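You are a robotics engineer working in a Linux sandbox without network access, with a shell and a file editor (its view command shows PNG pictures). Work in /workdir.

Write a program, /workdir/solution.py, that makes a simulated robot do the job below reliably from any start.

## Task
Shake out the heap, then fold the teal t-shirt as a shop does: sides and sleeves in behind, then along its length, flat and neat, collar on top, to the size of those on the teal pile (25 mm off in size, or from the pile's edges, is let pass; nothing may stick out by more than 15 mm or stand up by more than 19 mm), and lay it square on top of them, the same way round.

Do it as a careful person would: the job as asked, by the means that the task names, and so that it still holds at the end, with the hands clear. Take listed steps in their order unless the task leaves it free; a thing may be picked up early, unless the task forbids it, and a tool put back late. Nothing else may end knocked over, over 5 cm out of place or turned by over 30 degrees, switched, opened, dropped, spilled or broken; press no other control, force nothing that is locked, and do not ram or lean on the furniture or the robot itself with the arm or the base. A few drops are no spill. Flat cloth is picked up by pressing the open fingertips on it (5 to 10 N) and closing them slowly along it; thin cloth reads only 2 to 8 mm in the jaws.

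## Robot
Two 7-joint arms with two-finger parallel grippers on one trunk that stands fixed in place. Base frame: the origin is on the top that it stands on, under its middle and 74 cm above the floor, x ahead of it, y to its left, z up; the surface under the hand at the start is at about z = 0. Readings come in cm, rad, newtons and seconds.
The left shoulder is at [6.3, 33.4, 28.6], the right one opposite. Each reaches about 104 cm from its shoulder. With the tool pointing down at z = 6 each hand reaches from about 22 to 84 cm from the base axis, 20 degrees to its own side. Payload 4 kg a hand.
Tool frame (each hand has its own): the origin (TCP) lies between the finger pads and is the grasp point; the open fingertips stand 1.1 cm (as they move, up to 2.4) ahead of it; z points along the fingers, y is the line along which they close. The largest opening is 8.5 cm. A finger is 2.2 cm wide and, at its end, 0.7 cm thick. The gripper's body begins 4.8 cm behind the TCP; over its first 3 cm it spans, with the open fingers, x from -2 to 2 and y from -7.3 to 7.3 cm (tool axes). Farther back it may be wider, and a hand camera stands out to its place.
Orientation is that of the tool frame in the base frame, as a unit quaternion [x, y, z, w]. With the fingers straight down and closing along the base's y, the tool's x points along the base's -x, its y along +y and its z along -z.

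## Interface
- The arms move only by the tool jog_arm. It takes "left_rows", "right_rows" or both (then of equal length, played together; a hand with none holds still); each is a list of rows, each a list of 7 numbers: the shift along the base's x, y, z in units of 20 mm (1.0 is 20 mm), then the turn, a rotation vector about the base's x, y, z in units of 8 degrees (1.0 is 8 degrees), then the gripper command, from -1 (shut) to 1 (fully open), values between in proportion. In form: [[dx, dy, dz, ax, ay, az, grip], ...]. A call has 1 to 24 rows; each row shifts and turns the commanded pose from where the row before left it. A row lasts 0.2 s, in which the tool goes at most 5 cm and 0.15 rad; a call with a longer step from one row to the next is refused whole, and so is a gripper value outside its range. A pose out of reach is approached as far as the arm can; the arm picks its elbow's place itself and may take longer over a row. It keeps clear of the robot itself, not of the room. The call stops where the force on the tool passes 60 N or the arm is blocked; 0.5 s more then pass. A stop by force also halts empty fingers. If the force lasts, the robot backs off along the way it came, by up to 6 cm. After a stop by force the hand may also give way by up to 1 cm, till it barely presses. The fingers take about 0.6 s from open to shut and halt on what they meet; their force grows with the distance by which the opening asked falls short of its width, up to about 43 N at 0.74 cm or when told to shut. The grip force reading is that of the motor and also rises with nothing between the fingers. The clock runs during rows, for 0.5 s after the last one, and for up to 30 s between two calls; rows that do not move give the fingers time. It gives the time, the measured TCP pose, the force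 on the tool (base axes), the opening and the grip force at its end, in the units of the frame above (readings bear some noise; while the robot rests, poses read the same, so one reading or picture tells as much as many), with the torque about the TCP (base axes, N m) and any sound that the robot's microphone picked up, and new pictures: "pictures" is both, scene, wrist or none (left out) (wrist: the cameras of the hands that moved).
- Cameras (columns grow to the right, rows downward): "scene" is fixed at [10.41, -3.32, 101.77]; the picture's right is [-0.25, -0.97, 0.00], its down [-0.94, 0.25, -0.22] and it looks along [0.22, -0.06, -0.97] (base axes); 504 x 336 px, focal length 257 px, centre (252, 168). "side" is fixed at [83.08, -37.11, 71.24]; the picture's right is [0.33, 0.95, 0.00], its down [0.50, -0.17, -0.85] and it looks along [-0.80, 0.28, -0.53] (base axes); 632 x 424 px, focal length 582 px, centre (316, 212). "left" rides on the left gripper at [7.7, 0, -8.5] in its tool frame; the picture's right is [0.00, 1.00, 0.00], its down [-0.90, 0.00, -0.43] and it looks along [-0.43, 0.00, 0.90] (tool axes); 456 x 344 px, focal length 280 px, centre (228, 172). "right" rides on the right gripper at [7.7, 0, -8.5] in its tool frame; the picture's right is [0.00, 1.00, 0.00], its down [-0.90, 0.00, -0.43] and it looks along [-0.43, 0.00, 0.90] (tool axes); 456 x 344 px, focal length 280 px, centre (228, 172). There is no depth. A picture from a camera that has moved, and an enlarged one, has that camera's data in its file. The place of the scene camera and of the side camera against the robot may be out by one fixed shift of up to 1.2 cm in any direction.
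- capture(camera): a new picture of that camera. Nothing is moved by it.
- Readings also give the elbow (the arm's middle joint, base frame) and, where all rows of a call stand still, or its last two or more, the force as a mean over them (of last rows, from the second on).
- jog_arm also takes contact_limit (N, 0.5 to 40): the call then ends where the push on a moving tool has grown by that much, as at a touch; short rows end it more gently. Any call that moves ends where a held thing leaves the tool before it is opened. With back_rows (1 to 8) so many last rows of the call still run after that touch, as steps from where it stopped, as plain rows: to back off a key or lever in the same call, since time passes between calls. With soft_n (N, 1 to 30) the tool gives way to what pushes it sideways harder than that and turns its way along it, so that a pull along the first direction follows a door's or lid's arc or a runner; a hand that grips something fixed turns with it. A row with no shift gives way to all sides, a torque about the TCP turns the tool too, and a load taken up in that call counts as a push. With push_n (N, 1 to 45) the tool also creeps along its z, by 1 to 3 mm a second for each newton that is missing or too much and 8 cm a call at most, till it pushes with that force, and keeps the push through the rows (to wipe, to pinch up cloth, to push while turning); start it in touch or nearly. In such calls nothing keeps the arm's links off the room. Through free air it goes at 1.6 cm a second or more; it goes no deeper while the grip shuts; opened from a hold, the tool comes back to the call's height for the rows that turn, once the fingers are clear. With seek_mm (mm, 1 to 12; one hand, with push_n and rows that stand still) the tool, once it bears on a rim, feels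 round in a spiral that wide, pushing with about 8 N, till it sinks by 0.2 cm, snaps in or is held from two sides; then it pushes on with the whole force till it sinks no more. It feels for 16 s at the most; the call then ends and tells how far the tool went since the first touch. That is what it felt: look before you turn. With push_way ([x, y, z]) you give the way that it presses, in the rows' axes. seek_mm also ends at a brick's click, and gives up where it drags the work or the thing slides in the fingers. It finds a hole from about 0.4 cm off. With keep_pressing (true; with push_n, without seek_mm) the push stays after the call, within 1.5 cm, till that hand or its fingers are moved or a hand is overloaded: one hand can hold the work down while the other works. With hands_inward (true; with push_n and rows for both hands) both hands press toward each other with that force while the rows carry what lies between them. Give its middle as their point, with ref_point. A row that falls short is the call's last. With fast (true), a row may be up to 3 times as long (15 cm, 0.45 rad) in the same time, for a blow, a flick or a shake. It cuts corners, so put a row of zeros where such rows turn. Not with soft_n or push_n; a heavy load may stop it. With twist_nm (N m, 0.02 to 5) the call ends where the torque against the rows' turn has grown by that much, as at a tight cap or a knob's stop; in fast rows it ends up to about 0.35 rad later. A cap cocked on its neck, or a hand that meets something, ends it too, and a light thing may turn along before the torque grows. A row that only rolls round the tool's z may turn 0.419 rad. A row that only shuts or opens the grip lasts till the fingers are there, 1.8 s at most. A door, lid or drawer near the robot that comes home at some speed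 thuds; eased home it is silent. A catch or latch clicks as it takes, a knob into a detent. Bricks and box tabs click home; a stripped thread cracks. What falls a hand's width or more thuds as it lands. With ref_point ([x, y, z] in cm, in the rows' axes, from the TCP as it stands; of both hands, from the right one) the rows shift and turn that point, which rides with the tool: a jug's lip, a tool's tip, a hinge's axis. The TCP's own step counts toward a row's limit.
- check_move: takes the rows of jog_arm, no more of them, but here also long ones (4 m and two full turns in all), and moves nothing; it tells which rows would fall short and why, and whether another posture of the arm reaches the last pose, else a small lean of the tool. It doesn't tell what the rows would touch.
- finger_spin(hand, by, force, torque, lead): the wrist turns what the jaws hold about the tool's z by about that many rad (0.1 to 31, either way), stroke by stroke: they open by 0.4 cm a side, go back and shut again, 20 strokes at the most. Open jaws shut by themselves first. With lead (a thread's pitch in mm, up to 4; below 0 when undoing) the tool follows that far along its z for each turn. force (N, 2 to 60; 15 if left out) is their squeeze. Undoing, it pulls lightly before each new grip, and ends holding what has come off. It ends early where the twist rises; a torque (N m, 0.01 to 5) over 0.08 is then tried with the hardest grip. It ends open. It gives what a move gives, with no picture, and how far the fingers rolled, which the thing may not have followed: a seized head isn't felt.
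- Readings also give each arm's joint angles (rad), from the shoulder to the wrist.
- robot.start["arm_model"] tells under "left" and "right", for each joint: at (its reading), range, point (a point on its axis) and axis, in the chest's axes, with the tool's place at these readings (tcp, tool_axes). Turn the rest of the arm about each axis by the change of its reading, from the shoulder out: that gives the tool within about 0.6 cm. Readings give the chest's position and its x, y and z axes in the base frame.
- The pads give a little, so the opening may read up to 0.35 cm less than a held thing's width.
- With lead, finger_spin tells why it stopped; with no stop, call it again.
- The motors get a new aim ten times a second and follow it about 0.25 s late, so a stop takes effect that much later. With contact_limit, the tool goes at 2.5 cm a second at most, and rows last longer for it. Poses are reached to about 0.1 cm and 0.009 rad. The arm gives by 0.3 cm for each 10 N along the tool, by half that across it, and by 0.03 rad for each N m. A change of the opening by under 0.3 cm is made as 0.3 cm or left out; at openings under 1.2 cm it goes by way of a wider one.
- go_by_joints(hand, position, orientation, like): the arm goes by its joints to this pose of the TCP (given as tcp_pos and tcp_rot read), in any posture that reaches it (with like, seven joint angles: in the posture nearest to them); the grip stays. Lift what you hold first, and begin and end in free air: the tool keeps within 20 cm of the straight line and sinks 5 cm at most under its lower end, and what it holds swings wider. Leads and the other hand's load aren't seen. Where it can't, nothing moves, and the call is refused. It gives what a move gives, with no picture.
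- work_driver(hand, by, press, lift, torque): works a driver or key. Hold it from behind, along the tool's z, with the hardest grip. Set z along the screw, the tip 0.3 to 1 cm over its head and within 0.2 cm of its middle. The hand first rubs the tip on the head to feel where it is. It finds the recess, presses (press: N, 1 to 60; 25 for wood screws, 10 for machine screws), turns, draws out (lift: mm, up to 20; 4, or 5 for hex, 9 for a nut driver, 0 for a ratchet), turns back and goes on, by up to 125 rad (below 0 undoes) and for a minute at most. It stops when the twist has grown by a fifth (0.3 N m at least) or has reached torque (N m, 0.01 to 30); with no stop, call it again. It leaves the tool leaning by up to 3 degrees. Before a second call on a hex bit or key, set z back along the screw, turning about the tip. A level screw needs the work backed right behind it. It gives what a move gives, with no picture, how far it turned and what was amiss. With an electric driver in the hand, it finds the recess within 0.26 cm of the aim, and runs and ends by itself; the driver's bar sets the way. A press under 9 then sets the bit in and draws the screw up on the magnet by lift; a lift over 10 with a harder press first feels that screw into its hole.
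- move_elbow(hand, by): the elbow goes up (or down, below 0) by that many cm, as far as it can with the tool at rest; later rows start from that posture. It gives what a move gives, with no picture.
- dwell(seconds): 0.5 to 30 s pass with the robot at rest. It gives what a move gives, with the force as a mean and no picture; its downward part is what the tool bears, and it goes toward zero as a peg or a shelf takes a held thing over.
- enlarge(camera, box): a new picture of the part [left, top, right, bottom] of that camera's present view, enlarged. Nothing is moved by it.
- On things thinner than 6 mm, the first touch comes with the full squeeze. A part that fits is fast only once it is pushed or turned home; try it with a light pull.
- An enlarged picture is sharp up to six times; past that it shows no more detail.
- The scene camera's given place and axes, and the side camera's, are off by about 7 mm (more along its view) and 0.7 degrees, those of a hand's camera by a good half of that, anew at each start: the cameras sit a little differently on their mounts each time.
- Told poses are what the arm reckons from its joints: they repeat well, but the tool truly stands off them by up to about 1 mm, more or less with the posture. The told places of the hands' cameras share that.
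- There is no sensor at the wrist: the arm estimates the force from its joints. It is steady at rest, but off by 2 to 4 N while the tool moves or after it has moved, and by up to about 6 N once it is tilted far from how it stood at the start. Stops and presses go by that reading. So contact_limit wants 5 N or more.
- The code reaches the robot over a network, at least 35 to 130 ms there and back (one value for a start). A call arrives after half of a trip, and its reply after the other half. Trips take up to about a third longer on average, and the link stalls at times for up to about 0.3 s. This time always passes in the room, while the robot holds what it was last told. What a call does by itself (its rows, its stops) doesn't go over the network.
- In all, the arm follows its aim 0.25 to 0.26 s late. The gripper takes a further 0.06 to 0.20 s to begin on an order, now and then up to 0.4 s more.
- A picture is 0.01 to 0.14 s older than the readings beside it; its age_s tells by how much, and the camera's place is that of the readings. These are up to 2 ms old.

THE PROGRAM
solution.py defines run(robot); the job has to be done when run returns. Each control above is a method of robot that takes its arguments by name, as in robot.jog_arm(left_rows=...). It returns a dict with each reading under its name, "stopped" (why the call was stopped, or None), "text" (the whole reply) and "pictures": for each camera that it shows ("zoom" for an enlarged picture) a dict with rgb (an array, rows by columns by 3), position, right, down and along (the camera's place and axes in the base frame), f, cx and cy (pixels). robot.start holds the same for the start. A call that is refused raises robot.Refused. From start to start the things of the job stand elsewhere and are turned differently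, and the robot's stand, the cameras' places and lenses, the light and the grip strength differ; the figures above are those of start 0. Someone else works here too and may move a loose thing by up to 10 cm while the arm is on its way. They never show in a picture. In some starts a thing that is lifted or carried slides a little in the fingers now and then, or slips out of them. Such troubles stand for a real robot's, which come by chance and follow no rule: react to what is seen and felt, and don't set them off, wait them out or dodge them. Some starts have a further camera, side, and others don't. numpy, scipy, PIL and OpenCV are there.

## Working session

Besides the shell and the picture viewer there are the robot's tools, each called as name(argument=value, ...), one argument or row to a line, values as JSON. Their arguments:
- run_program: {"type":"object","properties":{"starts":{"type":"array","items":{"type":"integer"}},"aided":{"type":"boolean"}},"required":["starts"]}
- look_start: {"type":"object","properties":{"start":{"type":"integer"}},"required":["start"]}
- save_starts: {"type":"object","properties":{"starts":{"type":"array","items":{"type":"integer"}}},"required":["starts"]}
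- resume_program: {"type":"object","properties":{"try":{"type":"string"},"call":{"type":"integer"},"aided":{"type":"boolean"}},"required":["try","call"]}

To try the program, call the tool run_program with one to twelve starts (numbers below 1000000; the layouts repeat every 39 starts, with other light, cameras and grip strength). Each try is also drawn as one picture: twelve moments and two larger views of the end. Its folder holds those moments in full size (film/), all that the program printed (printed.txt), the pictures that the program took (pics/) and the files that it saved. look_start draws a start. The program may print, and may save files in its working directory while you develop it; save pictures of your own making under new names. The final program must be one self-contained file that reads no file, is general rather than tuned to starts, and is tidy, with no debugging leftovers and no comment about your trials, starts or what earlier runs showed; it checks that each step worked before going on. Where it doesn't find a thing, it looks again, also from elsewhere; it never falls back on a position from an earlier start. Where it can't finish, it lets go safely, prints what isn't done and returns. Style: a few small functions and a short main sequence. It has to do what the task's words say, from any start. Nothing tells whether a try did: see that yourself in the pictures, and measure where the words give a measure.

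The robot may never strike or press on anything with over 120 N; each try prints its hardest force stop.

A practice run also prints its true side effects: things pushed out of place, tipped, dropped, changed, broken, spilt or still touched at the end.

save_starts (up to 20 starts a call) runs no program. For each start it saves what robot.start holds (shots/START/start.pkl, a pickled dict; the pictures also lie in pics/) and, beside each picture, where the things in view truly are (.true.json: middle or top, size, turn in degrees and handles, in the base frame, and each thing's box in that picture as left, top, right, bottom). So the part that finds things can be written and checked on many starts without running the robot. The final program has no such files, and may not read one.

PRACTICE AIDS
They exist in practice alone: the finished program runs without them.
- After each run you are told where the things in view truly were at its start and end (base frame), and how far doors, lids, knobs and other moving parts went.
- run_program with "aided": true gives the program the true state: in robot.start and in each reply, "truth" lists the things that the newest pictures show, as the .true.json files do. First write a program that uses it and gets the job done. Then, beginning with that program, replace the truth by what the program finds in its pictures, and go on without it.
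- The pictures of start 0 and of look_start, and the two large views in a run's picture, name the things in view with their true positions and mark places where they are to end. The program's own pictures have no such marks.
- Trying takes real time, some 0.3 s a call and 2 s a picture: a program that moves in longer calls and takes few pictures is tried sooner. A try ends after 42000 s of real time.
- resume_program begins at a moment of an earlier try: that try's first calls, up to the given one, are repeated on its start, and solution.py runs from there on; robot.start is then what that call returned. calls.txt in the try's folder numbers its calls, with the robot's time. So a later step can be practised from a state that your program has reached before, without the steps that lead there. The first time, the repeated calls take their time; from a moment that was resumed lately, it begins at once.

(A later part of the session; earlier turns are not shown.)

View /tmp/a.png

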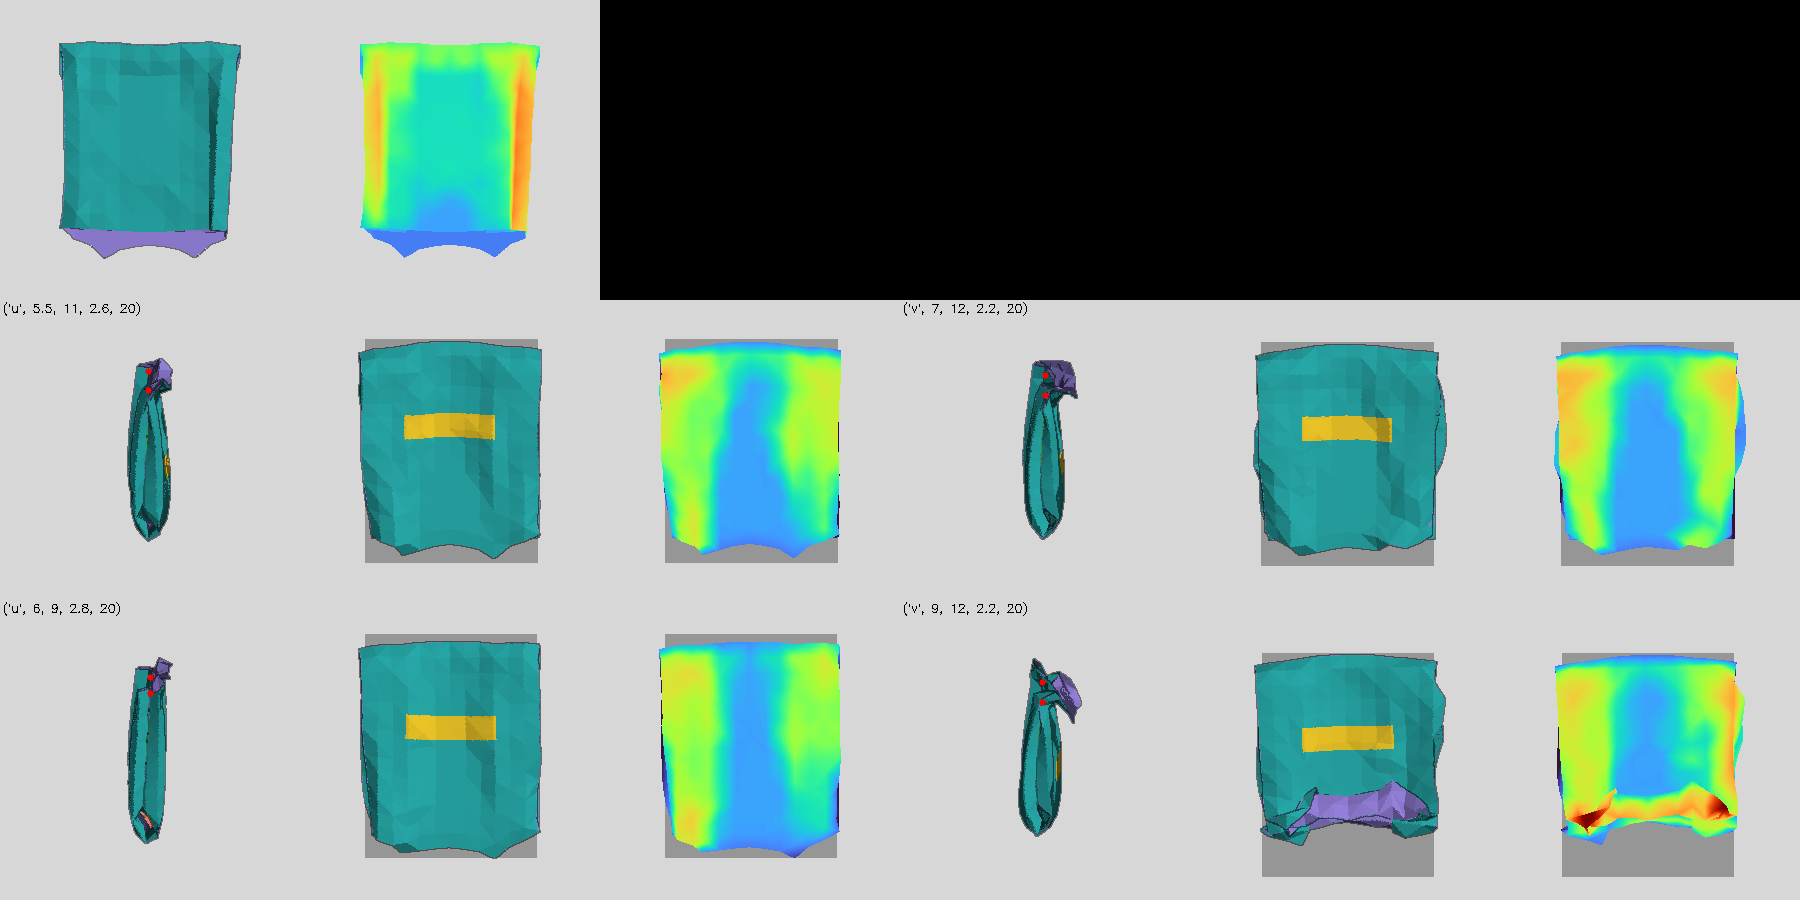

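```bash
cd /workdir; ls; ls src tools model; wc -l src/*.py; cat src/core.py
```

```text
model
old
pics
runs
shots
solution.py
src
start0
tools
view
model:
cloth.py
down.pkl
packet1.35_0.01.pkl
packet1.35_0.04.pkl
packet1.6_0.01.pkl
pk.pkl
strip1.4.pkl
strip2.0.pkl
t0.py
t1.py
t2.py
t3.py
t4.py
t5.py
up.pkl

src:
arms.py
base.py
core.py
dev.py
e1.py
e2.py
e3.py
e4.py
ident.py
main.py
plan.py
plan_kin.py
st.py

tools:
build.sh
common.py
fake.py
faketruth.py
k0.py
lg.py
pics.py
pk.py
rp.py
sheet.py
sheet2.py
stereo.py
t1.py
t2.py
  109 src/arms.py
  128 src/base.py
  226 src/core.py
   62 src/dev.py
   11 src/e1.py
   20 src/e2.py
   64 src/e3.py
  204 src/e4.py
    4 src/ident.py
  262 src/main.py
   19 src/plan.py
   24 src/plan_kin.py
    1 src/st.py
 1134 total
"""Shake out a heaped t-shirt, fold it like those on the pile and lay it on top of them.

Lengths are in cm and headings in degrees from the base's x. Places on the shirt are (u, v): u runs
from the collar's points to the hem and v from the middle to the side.
"""
from types import SimpleNamespace

import cv2
import numpy as np
from scipy import ndimage, optimize
from scipy.spatial.transform import Rotation

HANDS = ("left", "right")
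SIDE = {"left": 1, "right": -1}
UP = np.array([0.0, 0.0, 1.0])
CELL = 0.3
CORNER = np.array([0.0, -90.0])

LENGTH, HALF_HEM = 67.5, 22.7
COLLAR = [(2.0, -9.7), (0.0, -7.7), (1.7, -4.5), (2.2, 0.0), (1.7, 4.5), (0.0, 7.7), (2.0, 9.7)]
SLEEVE = [(28.2, -25.5), (29.8, -29.6), (18.5, -35.2), (16.5, -34.8), (6.8, -20.8), (4.5, -15.5)]


class Trouble(Exception):
    """A step did not work."""


# ---------------------------------------------------------------- geometry

def unit(v):
    return np.asarray(v, float) / (np.linalg.norm(v) + 1e-12)


def way(heading):
    return np.array([np.cos(np.radians(heading)), np.sin(np.radians(heading)), 0.0])


def bearing(v):
    return np.degrees(np.arctan2(v[1], v[0]))


def at_height(p, z=0.0):
    return np.array([p[0], p[1], z], float)


def tool(fingers, camera):
    """Tool orientation from the way the fingers point and the side that the camera is on."""
    z = unit(fingers)
    y = unit(np.cross(z, camera))
    return Rotation.from_matrix(np.column_stack([np.cross(y, z), y, z]))


def posture(hand, p, rot):
    """Joint angles that reach a pose with the elbow on top."""
    side, axes, upper, fore = SIDE[hand], rot.as_matrix(), 42.08, 31.44
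    wrist = np.asarray(p, float) - 30.95 * axes[:, 2] - [6.0, 33.0 * side, 28.57]
    d, swing = np.linalg.norm(wrist), np.arctan2(wrist[1], wrist[0])
    q4 = np.arccos(np.clip((d * d - upper ** 2 - fore ** 2) / (2 * upper * fore), -1, 1))
    q2 = np.arccos(wrist[2] / d) - np.arctan2(fore * np.sin(q4), upper + fore * np.cos(q4))
    m = Rotation.from_euler("ZY", [swing, q2 + q4]).as_matrix().T @ axes * [-1, -1, 1]
    q5, q6, q7 = np.arctan2(m[1, 2], m[0, 2]), np.arccos(np.clip(m[2, 2], -1, 1)), np.arctan2(m[2, 1], -m[2, 0])
    if abs(q5) > 2.2:
        q5, q6, q7 = q5 - np.pi * np.sign(q5), -q6, q7 - np.pi * np.sign(q7)
    return np.array([-side * swing, q2, 0.0, q4, side * q5, q6, side * q7])


def aim(hand, p, rot, lean=0, level=False):
    """The orientation nearest to rot, leant outward by lean, that the arm can hold at p.

    rot may be the camera's heading, for fingers that point down. With level, the jaws' line stays as it is if it can.
    """
    rot = rot if isinstance(rot, Rotation) else tool(-UP, way(rot))
    outward = np.cross(unit([p[0] - 6.0, p[1] - 33.0 * SIDE[hand], 0.0]), UP)
    tilts = [(rot.apply([0, 1, 0]), t) for t in sorted(range(-45, 46, 3), key=abs) if level]
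    tilts += [(outward, t) for t in sorted(range(-60, 125, 3), key=lambda t: abs(t - lean))]
    best = (-np.inf, None)
    for axis, tilt in tilts:
        tilted = Rotation.from_rotvec(axis * np.radians(tilt)) * rot
        q = posture(hand, p, tilted)
        room = min(2.38 - q[3], q[3] - 0.52, 1.92 - abs(q[5]), q[1] + 0.8)
        if room >= 0:
            return tilted
        best = max(best, (room, tilted), key=lambda b: b[0])
    return best[1]


def view_pose(eye, target, top=(1.0, 0.0, 0.0)):
    """Tool pose that puts a hand camera at eye, looking at target."""
    along = unit(np.subtract(target, eye))
    rot = tool(along, top) * Rotation.from_euler("y", 25.5, degrees=True)
    return np.asarray(eye, float) - rot.apply([7.7, 0.0, -8.5]), rot


def meeting_point(lines):
    """The point nearest to lines given as (point, direction)."""
    across = [np.eye(3) - np.outer(unit(d), unit(d)) for _, d in lines]
    return np.linalg.solve(sum(across), sum(a @ p for a, (p, _) in zip(across, lines)))


# ---------------------------------------------------------------- seeing

def colours(pic):
    """Masks of the cloth, print included, and of the print's yellow, and the brightness."""
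    r, g, b = cv2.split(cv2.GaussianBlur(np.asarray(pic["rgb"], np.float32), (0, 0), 0.9) + 1.5)
    teal = (r < 0.70 * g) & (b > 0.72 * g) & (b < 1.5 * g)
    teal = ndimage.binary_opening(teal)
    cloth = ndimage.binary_fill_holes(teal)
    return cloth, cloth & (r > 1.25 * b) & (g > 1.15 * b), g


def rays(pic, cols, rows):
    a, b = (np.asarray(cols) + 0.5 - pic["cx"]) / pic["f"], (np.asarray(rows) + 0.5 - pic["cy"]) / pic["f"]
    return np.multiply.outer(a, pic["right"]) + np.multiply.outer(b, pic["down"]) + pic["along"]


def largest(mask):
    labels, count = ndimage.label(mask)
    return labels == 1 + np.argmax(np.bincount(labels.ravel())[1:]) if count else mask


class Plan:
    """A picture redrawn as seen from straight above, true for what lies at height z."""

    def __init__(self, pic, z=0.5):
        self.eye = np.asarray(pic["position"], float)
        x, y = np.meshgrid(CORNER[0] + CELL * np.arange(310), CORNER[1] + CELL * np.arange(560), indexing="ij")
        self.xyz = np.stack([x, y, np.full_like(x, z)], -1)
        d = self.xyz - self.eye
        depth = np.maximum(d @ pic["along"], 1e-3)
        cols, rows = (np.float32(pic[c] - 0.5 + pic["f"] * (d @ pic[axis]) / depth) for c, axis in (("cx", "right"), ("cy", "down")))
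        cloth, yellow, light = (cv2.remap(np.float32(m), cols, rows, cv2.INTER_LINEAR) for m in colours(pic))
        self.cloth, self.yellow, self.light = cloth > 0.5, yellow > 0.5, light
        self.seen = light > 0

    def keep(self, mask):
        """Take only the largest piece of cloth within mask for the shirt."""
        self.seen &= mask | ~self.cloth
        self.cloth = largest(self.cloth & mask)
        self.yellow &= self.cloth
        if self.cloth.sum() * CELL ** 2 < 150:
            raise Trouble("the shirt is not in sight")
        return self

    def keep_pile(self):
        """Take only the piece of cloth that is most like a rectangle with the print on it."""
        labels, _ = ndimage.label(self.cloth)
        printed = np.nonzero(np.bincount(labels[self.yellow], minlength=1) * CELL ** 2 > 25)[0]
        fill = {k: (labels == k).sum() / np.prod(cv2.minAreaRect(np.argwhere(labels == k))[1]) for k in printed}
        if max(fill.values(), default=0) < 0.88:
            raise Trouble("the pile is not in sight")
        return self.keep(labels == max(fill, key=fill.get))

    def inside(self, box, margin):
        d = self.xyz - box.middle
        return ((abs(d @ way(box.heading)) < box.length / 2 + margin)
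                & (abs(d @ way(box.heading + 90)) < box.width / 2 + margin))

    def sample(self, image, points):
        cells = (np.asarray(points)[..., :2] - CORNER) / CELL
        return ndimage.map_coordinates(image, np.moveaxis(cells, -1, 0), order=1, output=float)

    def rim(self):
        return self.xyz[self.cloth & ~ndimage.binary_erosion(self.cloth)]

    def edge(self, start, direction):
        """Where the cloth ends on the way from a point on it."""
        line = start + np.outer(np.arange(0, 90, 0.1), direction)
        return line[np.argmax(self.sample(np.float32(self.cloth), line) < 0.5)]

    def fit(self, outline, headings):
        """Where a part of the shirt's outline lies best: origin, heading of u and how well, up to 1."""
        outline = np.asarray(outline, float)
        run = np.r_[0, np.cumsum(np.linalg.norm(np.diff(outline, axis=0), axis=1))]
        points = np.column_stack([np.interp(np.linspace(0, run[-1], int(run[-1] / 0.7)), run, c) for c in outline.T])
        inward = np.gradient(points, axis=0) @ [[0, -1], [1, 0]] / 0.7
        depth = CELL * (ndimage.distance_transform_edt(self.cloth) - ndimage.distance_transform_edt(~self.cloth))
        depth = ndimage.gaussian_filter(depth, 1)

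        def score(origins, heading):
            axes = np.array([way(heading), way(heading + 90)])[:, :2]
            on, within = (self.sample(depth, origins[..., None, :2] + (points + s * inward) @ axes) for s in (0, 1))
            return (np.clip(2 * (within - on), 0, 1) / (1 + (on / 0.7) ** 2)).mean(-1)

        rim, found = self.rim(), []
        for heading in headings:
            origins = np.concatenate([rim - p @ [way(heading), way(heading + 90)] for p in points[7::16]])
            scores = score(origins, heading)
            found.append((scores.max(), np.r_[origins[scores.argmax(), :2], heading]))
        first = max(found, key=lambda f: f[0])[1]
        best = optimize.minimize(lambda p: -score(p[:2], p[2]), first, method="Nelder-Mead",
                                 options={"initial_simplex": first + np.vstack([np.zeros(3), np.diag([0.5, 0.5, 2])]), "xatol": 0.05, "fatol": 1e-3})
        return at_height(best.x), best.x[2], -best.fun


def lowest_ray(pic, holder):
    """The line of sight to the lowest tip of the cloth that hangs from holder."""
    cloth = colours(pic)[0]
    rows, cols = np.nonzero(cloth)
    d, to_holder = rays(pic, cols, rows), at_height(holder - pic["position"])
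    points = d * (to_holder @ to_holder / np.maximum(d @ to_holder, 1e-6))[:, None]
    cloth[rows, cols] = np.linalg.norm(points[:, :2] - to_holder[:2], axis=1) < 24
    hanging = largest(cloth)[rows, cols]
    if hanging.sum() < 300:
        raise Trouble("no cloth hangs from the hand")
    points = points[hanging]
    return np.asarray(pic["position"], float), points[points[:, 2] < points[:, 2].min() + 1.0].mean(0) - 0.6 * UP


def box_round(plan):
    """The smallest rectangle round the cloth; its heading points from the collar past the print."""
    middle, size, turn = cv2.minAreaRect(np.float32(plan.xyz[plan.cloth][:, :2]))
    middle, heading = at_height(middle), turn + (90 if size[1] > size[0] else 0)
    if plan.yellow.any() and (plan.xyz[plan.yellow].mean(0) - middle) @ way(heading) < 0:
        heading += 180
    return SimpleNamespace(middle=middle, heading=bearing(way(heading)), length=max(size), width=min(size))


def table_end(plan, axis, span):
    """Where the bright table top gives way to the floor, going forward (axis 0) or right (axis 1)."""
    across = plan.xyz[..., 1 - axis]
    light = np.where(plan.seen & ~plan.cloth & (across > span[0]) & (across < span[1]), plan.light, np.nan)
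    known = np.isfinite(light).sum(1 - axis) > 20
    places = plan.xyz[..., axis].mean(1 - axis)[known]
    profile = np.nanmedian(np.compress(known, light, axis), 1 - axis)
    drop = np.gradient(ndimage.gaussian_filter1d(profile, 2)) * (1 if axis else -1)
    return places[np.argmax(np.where(abs(places) > 45, drop, 0))]
```

```bash
cd /workdir; cat src/arms.py
```

```text
# ---------------------------------------------------------------- moving

def grip_for(opening):
    return opening / 4.25 - 1


def tip_ahead(opening):
    """How far the fingertips stand ahead of the TCP."""
    return 1.1 + 1.3 * np.sqrt(1 - (opening / 8.5) ** 2)


class Arms:
    """The two arms. A leg of a move maps hands to (place, orientation or camera heading, grip)."""

    def __init__(self, robot):
        self.robot, self.state = robot, robot.start
        self.grip = {hand: 1.0 for hand in HANDS}
        self.wish = {hand: self.rot(hand) for hand in HANDS}

    def pos(self, hand):
        return np.array(self.state[hand + "_tcp_pos"], float)

    def rot(self, hand):
        return Rotation.from_quat(self.state[hand + "_tcp_rot"])

    def go(self, hand, p, rot):
        self.wish[hand], rot = rot, aim(hand, p, rot)
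        self.state = self.robot.go_by_joints(hand=hand, position=[float(c) for c in p], orientation=rot.as_quat().tolist(),
                                             like=posture(hand, p, rot).tolist())

    def jog(self, rows, may_stop=False, **options):
        self.state = self.robot.jog_arm(**{hand + "_rows": np.array(r, float).tolist() for hand, r in rows.items()}, **options)
        self.grip.update({hand: r[-1][6] for hand, r in rows.items()})
        if self.state["stopped"] and not may_stop:
            raise Trouble(self.state["stopped"])

    def move(self, *legs, step=4.5):
        hands = [hand for hand in HANDS if any(hand in leg for leg in legs)]
        now = {hand: (self.pos(hand), self.rot(hand), self.grip[hand]) for hand in hands}
        rows = {hand: [] for hand in hands}
        for leg in legs:
            changes, count = {}, 1
            for hand in hands:
                before = (now[hand][0], self.wish[hand], now[hand][2])
                p, self.wish[hand], grip = (*leg.get(hand, ()), *before[len(leg.get(hand, ())):])
                rot = aim(hand, p, self.wish[hand])
                shift, turn = np.subtract(p, now[hand][0]), (rot * now[hand][1].inv()).as_rotvec(degrees=True)
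                changes[hand], now[hand] = np.r_[shift / 2, turn / 8], (np.asarray(p, float), rot, grip)
                count = max(count, int(np.ceil(max(np.linalg.norm(shift) / step, np.linalg.norm(turn) / 8))))
            for hand in hands:
                rows[hand] += [[*changes[hand] / count, now[hand][2]]] * count
        for first in range(0, len(rows[hands[0]]), 24):
            self.jog({hand: rows[hand][first:first + 24] for hand in hands})
        for hand in hands:
            if np.linalg.norm(self.pos(hand) - now[hand][0]) > 2.5:
                note("SHORT", hand=hand, want=now[hand][0], text=self.state["text"])

    def set_grip(self, hands, grip):
        self.jog({hand: [[0] * 6 + [grip]] * 2 for hand in hands}, may_stop=True)

    def feel_height(self, hand, p):
        """The height of what lies under p, by touch."""
        self.move({hand: (at_height(p, 14), 0, -1)})
        self.jog({hand: [[0, 0, -0.25, 0, 0, 0, -1]] * 24}, may_stop=True, contact_limit=6)
        height = self.pos(hand)[2] - tip_ahead(0)
        self.move({hand: (at_height(p, 20),)})
        return height

    def picture(self, hand):
        return self.robot.capture(camera=hand)["pictures"][hand]

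    def look(self, hand, eye, target, top=(1.0, 0.0, 0.0)):
        self.move({hand: (*view_pose(eye, target, top), 1.0)})
        return self.picture(hand)

    def check_hold(self, hands):
        for hand in hands:
            if self.state[hand + "_width"] < 0.1:
                raise Trouble(f"the {hand} hand holds no cloth")

    def pinch(self, targets, opening=5.0, level=0.3):
        """Press the open fingertips on the cloth at each hand's (place, orientation) and draw them together."""
        start = grip_for(opening)
        poses = {hand: (at_height(p, level + tip_ahead(opening) + 0.4), rot) for hand, (p, rot) in targets.items()}
        self.move({hand: (p + 7 * UP, aim(hand, p, rot, level=True), start) for hand, (p, rot) in poses.items()})
        self.move({hand: (p,) for hand, (p, _) in poses.items()}, step=2.5)
        rows = [[0] * 6 + [grip] for grip in [*np.arange(start - 0.2, -0.85, -0.2), -1]]
        self.jog({hand: rows for hand in targets}, push_n=7, push_way=[0, 0, -1])
        self.set_grip(targets, -1)
        self.check_hold(targets)

    def release(self, hands, sweep=None, opening=3.5):
        """Let go; with sweep, the fingers lay the held edge over that way as they leave."""
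        self.set_grip(hands, grip_for(opening))
        aside = {hand: self.pos(hand) + (0 if sweep is None else sweep[hand]) for hand in hands}
        self.move({hand: (aside[hand],) for hand in hands}, {hand: (aside[hand] + 6 * UP,) for hand in hands}, step=2.0)
        self.move({hand: (aside[hand] + 16 * UP, bearing(self.rot(hand).apply([1, 0, 0]))) for hand in hands})

    def shake(self, hands, times):
        self.jog({hand: [[0, 0, dz, 0, 0, 0, -1] for dz in (-3.5, 0, 3.5, 0) * times] for hand in hands}, fast=True)
        self.check_hold(hands)

    def stretch(self, most):
        """Draw the right hand away until the cloth between the hands is taut, then ease it."""
        self.jog({"right": [[0, -0.5, 0, 0, 0, 0, -1]] * most}, may_stop=True, contact_limit=5)
        self.check_hold(HANDS)
        return self.pos("right")[1] + 1.0
```

```bash
cd /workdir; cat src/main.py; cat src/dev.py; cat src/plan.py; cat src/ident.py | head -30
```

```text
# ---------------------------------------------------------------- looking round

def find_pile(arms):
    """The pile's rectangle, the height of its top and the table's far end."""
    for x, y in ((38, 26), (46, 8), (34, 44), (50, 26)):
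        try:
            middle = box_round(Plan(arms.look("left", [x, y, 70], [x - 2, y, 0]), 3.0).keep_pile()).middle
            break
        except Trouble:
            continue
    else:
        raise Trouble("no pile of folded shirts is in sight")
    top = arms.feel_height("left", middle)
    pic = arms.look("left", at_height(middle, 58) + [2, 0, 0], middle - [6, 0, 0])
    pile = box_round(Plan(pic, top - 0.7).keep_pile())
    pile.top, pile.far = top, table_end(Plan(pic, 0.0), 0, (pile.middle[1] - 45, pile.middle[1] - 20))
    pile.collar_y = pile.middle[1] - 23
    return pile


def see_shirt(pic, pile, z=0.5):
    plan = Plan(pic, z)
    pile_seen = SimpleNamespace(**vars(pile))
    pile_seen.middle = pile.middle + (pile.middle - at_height(plan.eye)) * 0.5 * pile.top / (plan.eye[2] - pile.top)
    return plan.keep(~plan.inside(pile_seen, 1.5))


def overview(arms, pile):
    y = pile.collar_y - 33
    arms.move({"left": ([38, pile.middle[1] + 6, 42], 0, 1), "right": ([40, min(y, -25), 45], -10, 1)})
    plan = see_shirt(arms.look("right", [38, y, 73], [36, y, 0]), pile)
    arms.move({"right": ([42, -36, 40], -20)})
    return plan


def find_tip(arms, pile, hand, middle):
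    """A place just inside the end of cloth that sticks out farthest from the heap, and the way that it points."""
    eye = np.array([max(middle[0], 30), middle[1], 55])
    plan = see_shirt(arms.look(hand, eye, at_height(middle) - [3, 0, 0], at_height(eye) - [6, 33 * SIDE[hand], 0]), pile, 1.0)
    middle, rim = plan.xyz[plan.cloth].mean(0), plan.rim()
    reach = np.linalg.norm(rim - middle, axis=1)
    tip = rim[np.linalg.norm(rim - rim[reach.argmax()], axis=1) < 1.5].mean(0)
    out = unit(tip - middle)
    return tip - 2.8 * out, bearing(out)


def facing(hand, p, heading):
    """Of heading and its opposite, the one that puts the camera on the side away from the arm's base."""
    outward = bearing(np.subtract(p, [6, 33 * SIDE[hand], 0]))
    return outward + (heading - outward + 90) % 180 - 90


# ---------------------------------------------------------------- the steps

def lift_heap(arms, pile):
    plan = overview(arms, pile)
    middle = plan.xyz[plan.cloth].mean(0)
    if np.hypot(middle[0] - 6, middle[1] - 33) > 60:
        p, heading = find_tip(arms, pile, "right", middle)
        arms.pinch({"right": (p, facing("right", p, heading))})
        arms.move({"right": (at_height(p, 14),)}, {"right": ([36, 0, 9], 20)}, {"right": ([33, 4, 4],)})
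        arms.release(["right"])
        plan = overview(arms, pile)
        middle = plan.xyz[plan.cloth].mean(0)
    arms.go("right", [58, -40, 27], CATCH)
    p, heading = find_tip(arms, pile, "left", middle)
    arms.pinch({"left": (p, facing("left", p, heading))})
    arms.move({"left": (at_height(p, 20),)}, {"left": ([42, -2, 60], -40)}, {"left": ([48, -6, 99], -40)})
    arms.shake(["left"], 1)


CATCH = tool([0.2, 1, 0], -UP)


def catch_lowest(arms):
    """Take the hanging cloth's lowest tip with the right hand; gives the hanging length."""
    holder, ahead = arms.pos("left"), CATCH.apply([0, 0, 1])
    arms.state = arms.robot.dwell(seconds=1.0)
    first = lowest_ray(arms.picture("right"), holder)
    arms.move({"right": (sum(first) - 15 * ahead + 1.8 * UP, CATCH, 1)})
    tip = meeting_point([first, lowest_ray(arms.picture("right"), holder)])
    note("tip", first=sum(first), tip=tip)
    if np.linalg.norm(tip - sum(first)) > 12:
        raise Trouble("the lowest tip does not hang still")
    arms.move({"right": (tip - 9 * ahead + 2 * UP,)}, {"right": (tip + 0.5 * ahead + 2 * UP,)}, step=3)
    arms.set_grip(["right"], -1)
    arms.check_hold(HANDS)
    return np.linalg.norm(holder - tip)


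def lay_diagonal(arms, pile, length):
    x1 = min(62, pile.far - 5)
    x0, left = max(25, x1 - 34), min(20, pile.middle[1] - 14)

    def both(x, z):
        return {"left": ([x, left, z], 0), "right": ([x, left - min(68, length - 7), z], -90)}

    arms.move({"left": ([40, 4, 80], -10), "right": ([42, -33, 42], tool([0.4, 0.8, -1], [0, -1, 0]))}, both(x0, 54))
    arms.shake(HANDS, 1)
    arms.move(both(x0 + 2, 44), both(x1, 13))
    arms.set_grip(["left"], 0.2)
    arms.move({"left": ([x1 - 6, left - 6, 30], -10, 1)})
    return see_shirt(arms.look("left", [x1 - 18, left - 24, 52], [x1 - 27, left - 24, 0], [1, -0.5, 0]), pile)


def along_y(left, right, rise=0.0):
    """Legs for two hands that hold a line of the shirt across the robot."""
    def both(x, z, lean=0):
        rot = Rotation.from_euler("y", lean, degrees=True) * tool(-UP, way(-90))
        return {"left": ([x, left, z], rot), "right": ([x, right, z + rise], rot)}
    return both


def spread(arms, pile, plan):
    origin, heading, score = plan.fit(SLEEVE, range(-90, 10, 3))
    note("diagonal", neck=origin + 2.2 * way(heading), heading=heading, score=score)
    p, left = origin + 8.8 * way(heading) + 21 * way(heading - 90), pile.collar_y - 8.5
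    arms.pinch({"left": (p, heading)})
    arms.move({"left": (p + [3, 3, 20], heading - 15), "right": ([52, left - 52, 26], -90)}, along_y(left, left - 54, 1.5)(42, 59))
    both = along_y(left, arms.stretch(9), 1.5)
    arms.move(both(42, 59))
    arms.shake(HANDS, 2)
    x = max(14, pile.far - 52)
    arms.move(both(pile.far + 8, 54), both(pile.far + 9, 27), both(pile.far - 12, 15), both(x + 2, 7), both(x, 3.5))
    arms.release(HANDS)
    return overview(arms, pile)


def fold_sides(arms, pile, plan):
    half = V.width / 2
    origin, heading, score = plan.fit([(3.5, -13)] + COLLAR + [(4.3, 15)], range(-111, -66, 3))
    u, v = way(heading), way(heading + 90)
    low = plan.edge(origin + 30 * u + 5 * v, u) - 8 * u
    far = plan.edge(low, v)
    on_line = far - (HALF_HEM + 0.3 - half) * v
    shoulder = origin + 6 * u + half * v
    u = unit(on_line - shoulder)
    hem = plan.edge(on_line - 8 * u, u) - 2.5 * u
    note("flat", neck=origin + 2.2 * way(heading), heading=heading, score=score, far=far, shoulder=shoulder, hem=hem, yellow=plan.yellow.sum() * CELL ** 2)
    arms.pinch({"left": (shoulder, bearing(u)), "right": (hem, bearing(u))}, opening=V.ridge)
    left = pile.collar_y - 6
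    both = along_y(left, left - min(np.linalg.norm(hem - shoulder) - 1, 57))
    arms.move(both((shoulder[0] + hem[0]) / 2 - 6, 20), both(48, 58))
    both = along_y(left, left - np.linalg.norm(hem - shoulder) - V.taut)
    arms.move(both(48, 58))
    arms.shake(HANDS, 1)
    x = np.clip(pile.far - 44, 18, V.xmax)
    arms.move(both(pile.far + 8, 54), both(pile.far + 9, 27), both(x, 26))
    peek("dragged")
    fold = x + 17.7 - (HALF_HEM - half) - 0.7
    arms.move(both(fold + 1, V.width), both(fold + 10, V.width - 6), both(fold + V.width - 5, 8, 0.6 * V.lean), both(fold + V.width - 2.2, 3.6, V.lean), step=3)
    peek("folded")
    arms.release(HANDS, {hand: np.array([4.0, 0, 0.5]) for hand in HANDS}, 2.5)
    return overview(arms, pile)


def abreast(middle, z, heading, half, splay=(0, 0), lean=0):
    """A leg for two hands side by side across heading, their wrists leant apart."""
    leg = {}
    for hand, camera, tilt in zip(HANDS, V.cams, splay):
        p = at_height(middle, z) + SIDE[hand] * half * way(heading + 90)
        rot = Rotation.from_rotvec(np.radians(-SIDE[hand] * tilt) * way(heading)) * tool(-UP, way(heading + camera))
        leg[hand] = (p, aim(hand, p, rot, lean) if lean else rot)
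    return leg


def take_shoulders(arms, plan):
    box = box_round(plan)
    heading = -90 + (box.heading + 180) % 180 - 90
    neck, _, score = plan.fit(COLLAR, heading + np.arange(-9, 10, 3))
    u, v = way(heading), way(heading + 90)
    origin = box.middle + u * ((neck - box.middle) @ u)
    sides = {d: [plan.edge(origin + d * u, s * v) for s in (1, -1)] for d in (8, 14, 20, 28, 37, 50, 62)}
    note("strip", neck=neck + 2.2 * u, score=score, off=(neck - origin) @ v, box=box, widths=[np.linalg.norm(a - b) for a, b in sides.values()],
         mids=[((a + b) / 2 - origin) @ v for a, b in sides.values()])
    at = np.mean(sides[14], 0) + (V.u0 - 14) * u
    grips = abreast(at, 3, heading, V.half, V.pinch_splay)
    if V.seq:
        arms.pinch({"right": grips["right"]}, V.opening, 0.6)
        arms.move({"right": abreast(at, 5, heading, V.half, (0, 25))["right"]})
        arms.pinch({"left": grips["left"]}, V.opening, 0.6)
    else:
        arms.pinch(grips, V.opening, 0.6)
    return at, heading


def lay_on_pile(arms, pile, at, heading):
    e, m, top, length, half, u = way(pile.heading), pile.middle, pile.top, 37.2, V.half - V.slack, way(heading)
    mid = np.array([54, max(at[1] - 4, pile.collar_y - 10), 0])
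    hang = LENGTH - V.u0 - V.gather
    arms.move(abreast(at + 2 * u + [6, 0, 0], 18, heading, half, V.splay), abreast(mid, 46, 0.75 * heading, half, V.splay),
              abreast(mid + [0, 8, 0], hang + 9, 0.45 * heading, half, V.splay))
    peek("up")
    fold, rest = length / 2, length - V.u0 - V.gather
    hem = fold - (LENGTH - length - 2) + V.hem

    def over(x, z):
        return abreast(m + x * e, top + z, pile.heading, half, V.splay)

    arms.move(over(hem + 1, hang + 4), step=3)
    peek("over", ("side",))
    arms.move(over(hem + 2, hang), over(hem + 12, hang - 7), over(fold + 3, rest + 3), step=3)
    peek("hem", ("side",))
    arms.move(*[over(fold - r * np.cos(np.radians(t)), V.low + r * np.sin(np.radians(t)))
                for t, r in ((75, rest - 2), (55, rest - 3), (35, rest - 2.5), (15, rest - 0.5), (1, rest))], step=3)
    peek("put", ("side",))
    let_go(arms, pile)


def let_go(arms, pile):
    e = way(pile.heading)
    away = {hand: (-e if camera == 90 else SIDE[hand] * way(pile.heading + 90) if camera % 180 == 0 else unit(SIDE[hand] * way(pile.heading + 90) - e))
            for hand, camera in zip(HANDS, V.cams)}
    if V.release == "spread":
        arms.move({hand: (at_height(arms.pos(hand), pile.top + 2.4 + V.press),) for hand in HANDS}, step=1)
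        openings = np.arange(1.5, V.opening + 1.1, 1.0)
        before = np.r_[0.5, openings[:-1]]
        arms.jog({hand: [[*(away[hand] * (b - a) / 4 + UP * (tip_ahead(b) - tip_ahead(a)) / 2), 0, 0, 0, grip_for(b)] for a, b in zip(before, openings)]
                  for hand in HANDS}, may_stop=True)
        peek("spread", ("side",))
        arms.move({hand: (arms.pos(hand) + 8 * UP,) for hand in HANDS}, step=2)
    else:
        sweep = 4 * (V.release == "sweep")
        arms.set_grip(HANDS, grip_for(2.5 if sweep else 4.5))
        arms.move({hand: (arms.pos(hand) + sweep * away[hand],) for hand in HANDS},
                  {hand: (arms.pos(hand) + sweep * away[hand] + 10 * UP,) for hand in HANDS}, step=2)
    arms.move({hand: (arms.pos(hand) + 8 * UP + 6 * SIDE[hand] * way(90),) for hand in HANDS})


def pat_down(arms, pile, gap=1.3):
    """Pat the folds along both sides and the far end with the open fingertips."""
    e, n, z = way(pile.heading), way(pile.heading + 90), pile.top + tip_ahead(8.5) + gap
    legs = []
    spots = [(x, 12, 90) for x in (-10, -5.8, 7, 11.2)] + [(16.5, 9, 0)]
    for x, half, camera in spots:
        def both(h):
            return {hand: (at_height(pile.middle + x * e + SIDE[hand] * half * n, z + h), pile.heading + camera, 1) for hand in HANDS}
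        if not legs:
            arms.move(both(14))
        legs += [both(6), both(0), both(0), both(6)]
    arms.move(*legs, step=3)
    arms.move(both(16))


def do_job(robot):
    arms = Arms(robot)
    arms.go("right", [45, -50, 45], 0)
    arms.go("left", [44, 12, 48], -20)
    pile = find_pile(arms)
    note("pile", pile=pile)
    lift_heap(arms, pile)
    length = catch_lowest(arms)
    note("caught", length=length)
    plan = lay_diagonal(arms, pile, length)
    plan = spread(arms, pile, plan)
    plan = fold_sides(arms, pile, plan)
    lay_on_pile(arms, pile, *take_shoulders(arms, plan))
    inspect(arms, pile, "end")
    pat_down(arms, pile, V.gap)
    inspect(arms, pile, "post")


# ================================================================ development only
import sys, time, pickle
V = SimpleNamespace()
def L(*a):
    with open("log.txt", "a") as f: print(*a, file=f)
def fmt(x):
    if isinstance(x, SimpleNamespace): return "{" + " ".join(f"{k}={fmt(v)}" for k, v in vars(x).items()) + "}"
    try: return str(np.round(np.asarray(x, float), 2 if np.ndim(x) == 0 else 1).tolist())
    except Exception: return str(x)
def note(tag, **k):
    L("##", tag, " ".join(f"{a}={fmt(b)}" for a, b in k.items()))
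    if tag == "pile":
        L("## true", [(t["centre"], t["yaw"]) for t in SPY.piles or []])
class Spy:
    def __init__(s, robot):
        s.r = robot; s.start = robot.start; s.Refused = robot.Refused; s.n = 0; s.t0 = time.time(); s.truth = None; s.piles = None; s.tag = None; s.last = robot.start
    def __getattr__(s, name):
        def call(**k):
            fr, st = sys._getframe(1), []
            while fr and fr.f_code.co_name not in ("run", "do_job"):
                st.append(fr.f_code.co_name); fr = fr.f_back
            st = [x for x in st[::-1] if x not in ("jog", "picture")]
            r = getattr(s.r, name)(**k); s.n += 1
            T = r.get("truth") or []
            for t in T:
                if t["name"] == "teal t-shirt": s.truth = t
            P = [t for t in T if t["name"].startswith("folded")]
            if P: s.piles = P
            if name in ("capture", "enlarge"):
                tag = (s.tag or "-".join(st[:2])) + "_" + k["camera"]
                pic = r["pictures"]["zoom" if name == "enlarge" else k["camera"]]
                t = s.truth
                L(f"{s.n} PIC {tag}", *([t["own_corners"], "neck", t["neck"], "open", t["lies_open"], "top", t["top_z"], "box", t["corners"]] if t else []))
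            else:
                s.last = r
                L(f"{s.n} {'/'.join(st)} t={r['t']} real={time.time()-s.t0:.0f}", *[f"| {r[h+'_tcp_pos']} F{r[h+'_force']} w{r[h+'_width']}/{r[h+'_grasp_force']}" for h in HANDS], "STOP " + r["stopped"] if r.get("stopped") else "")
            return r
        return call
def peek(tag, cams=("scene", "side")):
    SPY.tag = tag
    for c in cams:
        try: SPY.capture(camera=c)
        except SPY.Refused: pass
    SPY.tag = None
def inspect(arms, pile, tag):
    m = pile.middle
    arms.move({"right": ([42, -25, 35], 10, 1), "left": ([42, m[1] + 4, 35], 0, 1)})
    for i, dx in enumerate((-4, 8)):
        SPY.tag = f"{tag}{i}"; arms.look("left", [m[0] + dx, m[1], 50], [m[0] - 6 + dx / 3, m[1], 0])
    peek(tag, ("side",))
    arms.move({"right": ([m[0] + 2, m[1] - 44, 26], tool([0, 0.5, -1], [0, -1, 0]))})
    SPY.tag = tag + "low"; arms.look("right", [m[0] + 2, m[1] - 46, 11], [m[0], m[1], 2], [0, 0, -1]); SPY.tag = None
    arms.move({"right": ([42, -25, 35], -20, 1)})
def run(robot):
    global SPY
    SPY = Spy(robot); sid = ident(robot)
    vars(V).update(DEFAULT); vars(V).update(PLAN.get(sid, {})); L("start", sid, vars(V))
    try: (globals().get("test_job") or do_job)(SPY)
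    except Trouble as e:
        L("TROUBLE", e); print("trouble", e); peek("trouble")
DEFAULT = dict(xmax=22, width=27.5, ridge=5.0, lean=25, taut=2.0, half=7.0, u0=8.5, cams=(0, 0), seq=0, pinch_splay=(0, 0), splay=(15, 15), opening=5.0,
               slack=0, gather=0, hem=-2, low=3.6, release="spread", press=1.0, gap=1.1)
A = dict(cams=(0, 180), seq=1)
B = dict(cams=(90, 90), pinch_splay=(14, 22), splay=(16, 22), gather=1.5)
C = dict(cams=(45, 135), seq=1, gather=1, half=7.5, u0=8)
PLAN = {
 30: dict(A),
 2: dict(A, opening=3.5, release="plain"),
 8: dict(A, half=6, u0=9.5, opening=4, splay=(20, 20)),
 13: dict(A, half=7.5, u0=7.5, opening=4, slack=0.7),
 7: dict(B),
 3: dict(B, opening=3.5, gather=1, release="sweep"),
 25: dict(B, half=6, u0=9, opening=4, gather=1),
 1: dict(B, half=8.5, u0=7.5, opening=4, gather=1, release="plain"),
 0: dict(C),
 21: dict(C, opening=4, release="plain"),
 19: dict(C, cams=(135, 45), opening=4.5),
 23: dict(A, half=8.5, u0=7.5, opening=3.5),
}
TAB = {0: [45.85, 3.22, 42.8, -45.82], 1: [43.41, 15.15, 43.07, -16.12], 2: [36.86, 39.98, 37.59, 1.73], 3: [43.07, 33.29, 36.89, -7.21], 4: [43.82, 13.88, 49.22, -23.18], 5: [49.42, 37.08, 45.38, -7.46], 6: [42.96, 43.7, 45.31, -8.19], 7: [41.95, 18.85, 43.34, -15.34], 8: [45.74, 4.85, 39.75, -23.18], 9: [54.08, 5.15, 47.2, -26.95], 10: [54.32, 1.07, 42.46, -49.26], 11: [45.81, -3.98, 42.53, -46.04], 12: [43.65, 14.51, 43.44, -15.19], 13: [54.33, -2.36, 51.03, -52.29], 14: [45.88, -2.32, 44.43, -46.37], 15: [39.38, 23.8, 37.31, -4.86], 16: [40.93, 20.89, 48.79, -24.1], 17: [42.51, 17.5, 48.9, -23.66], 18: [53.99, 5.89, 41.99, -40.49], 19: [44.72, 43.97, 37.62, -0.09], 20: [36.62, 8.64, 39.6, -23.52], 21: [45.56, -6.23, 48.21, -48.0], 22: [45.79, -4.6, 42.93, -54.49], 23: [54.35, 0.28, 45.16,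 -43.51], 24: [44.61, 11.06, 36.22, -28.39], 25: [45.74, 4.62, 47.58, -39.05], 26: [40.21, 36.51, 37.62, -1.16], 27: [45.91, -2.25, 38.53, -49.43], 28: [53.94, 6.87, 36.43, -28.15], 29: [45.34, 7.81, 45.01, -30.49], 30: [44.05, 13.21, 41.05, -20.75], 31: [54.22, 4.1, 36.91, -27.52], 32: [42.21, 18.1, 41.51, -19.69], 33: [42.32, 17.95, 48.9, -23.71], 34: [45.65, 5.14, 48.44, -45.26], 35: [44.32, 12.06, 52.16, -40.94], 36: [45.34, 7.88, 33.53, -31.49], 37: [43.29, 15.58, 43.01, -16.27], 38: [45.95, 0.2, 40.59, -43.33]}
def ident(robot):
    s = robot.start; v = np.array(s["left_tcp_pos"][:2] + s["right_tcp_pos"][:2])
    return min(TAB, key=lambda i: np.linalg.norm(v - TAB[i]))
```

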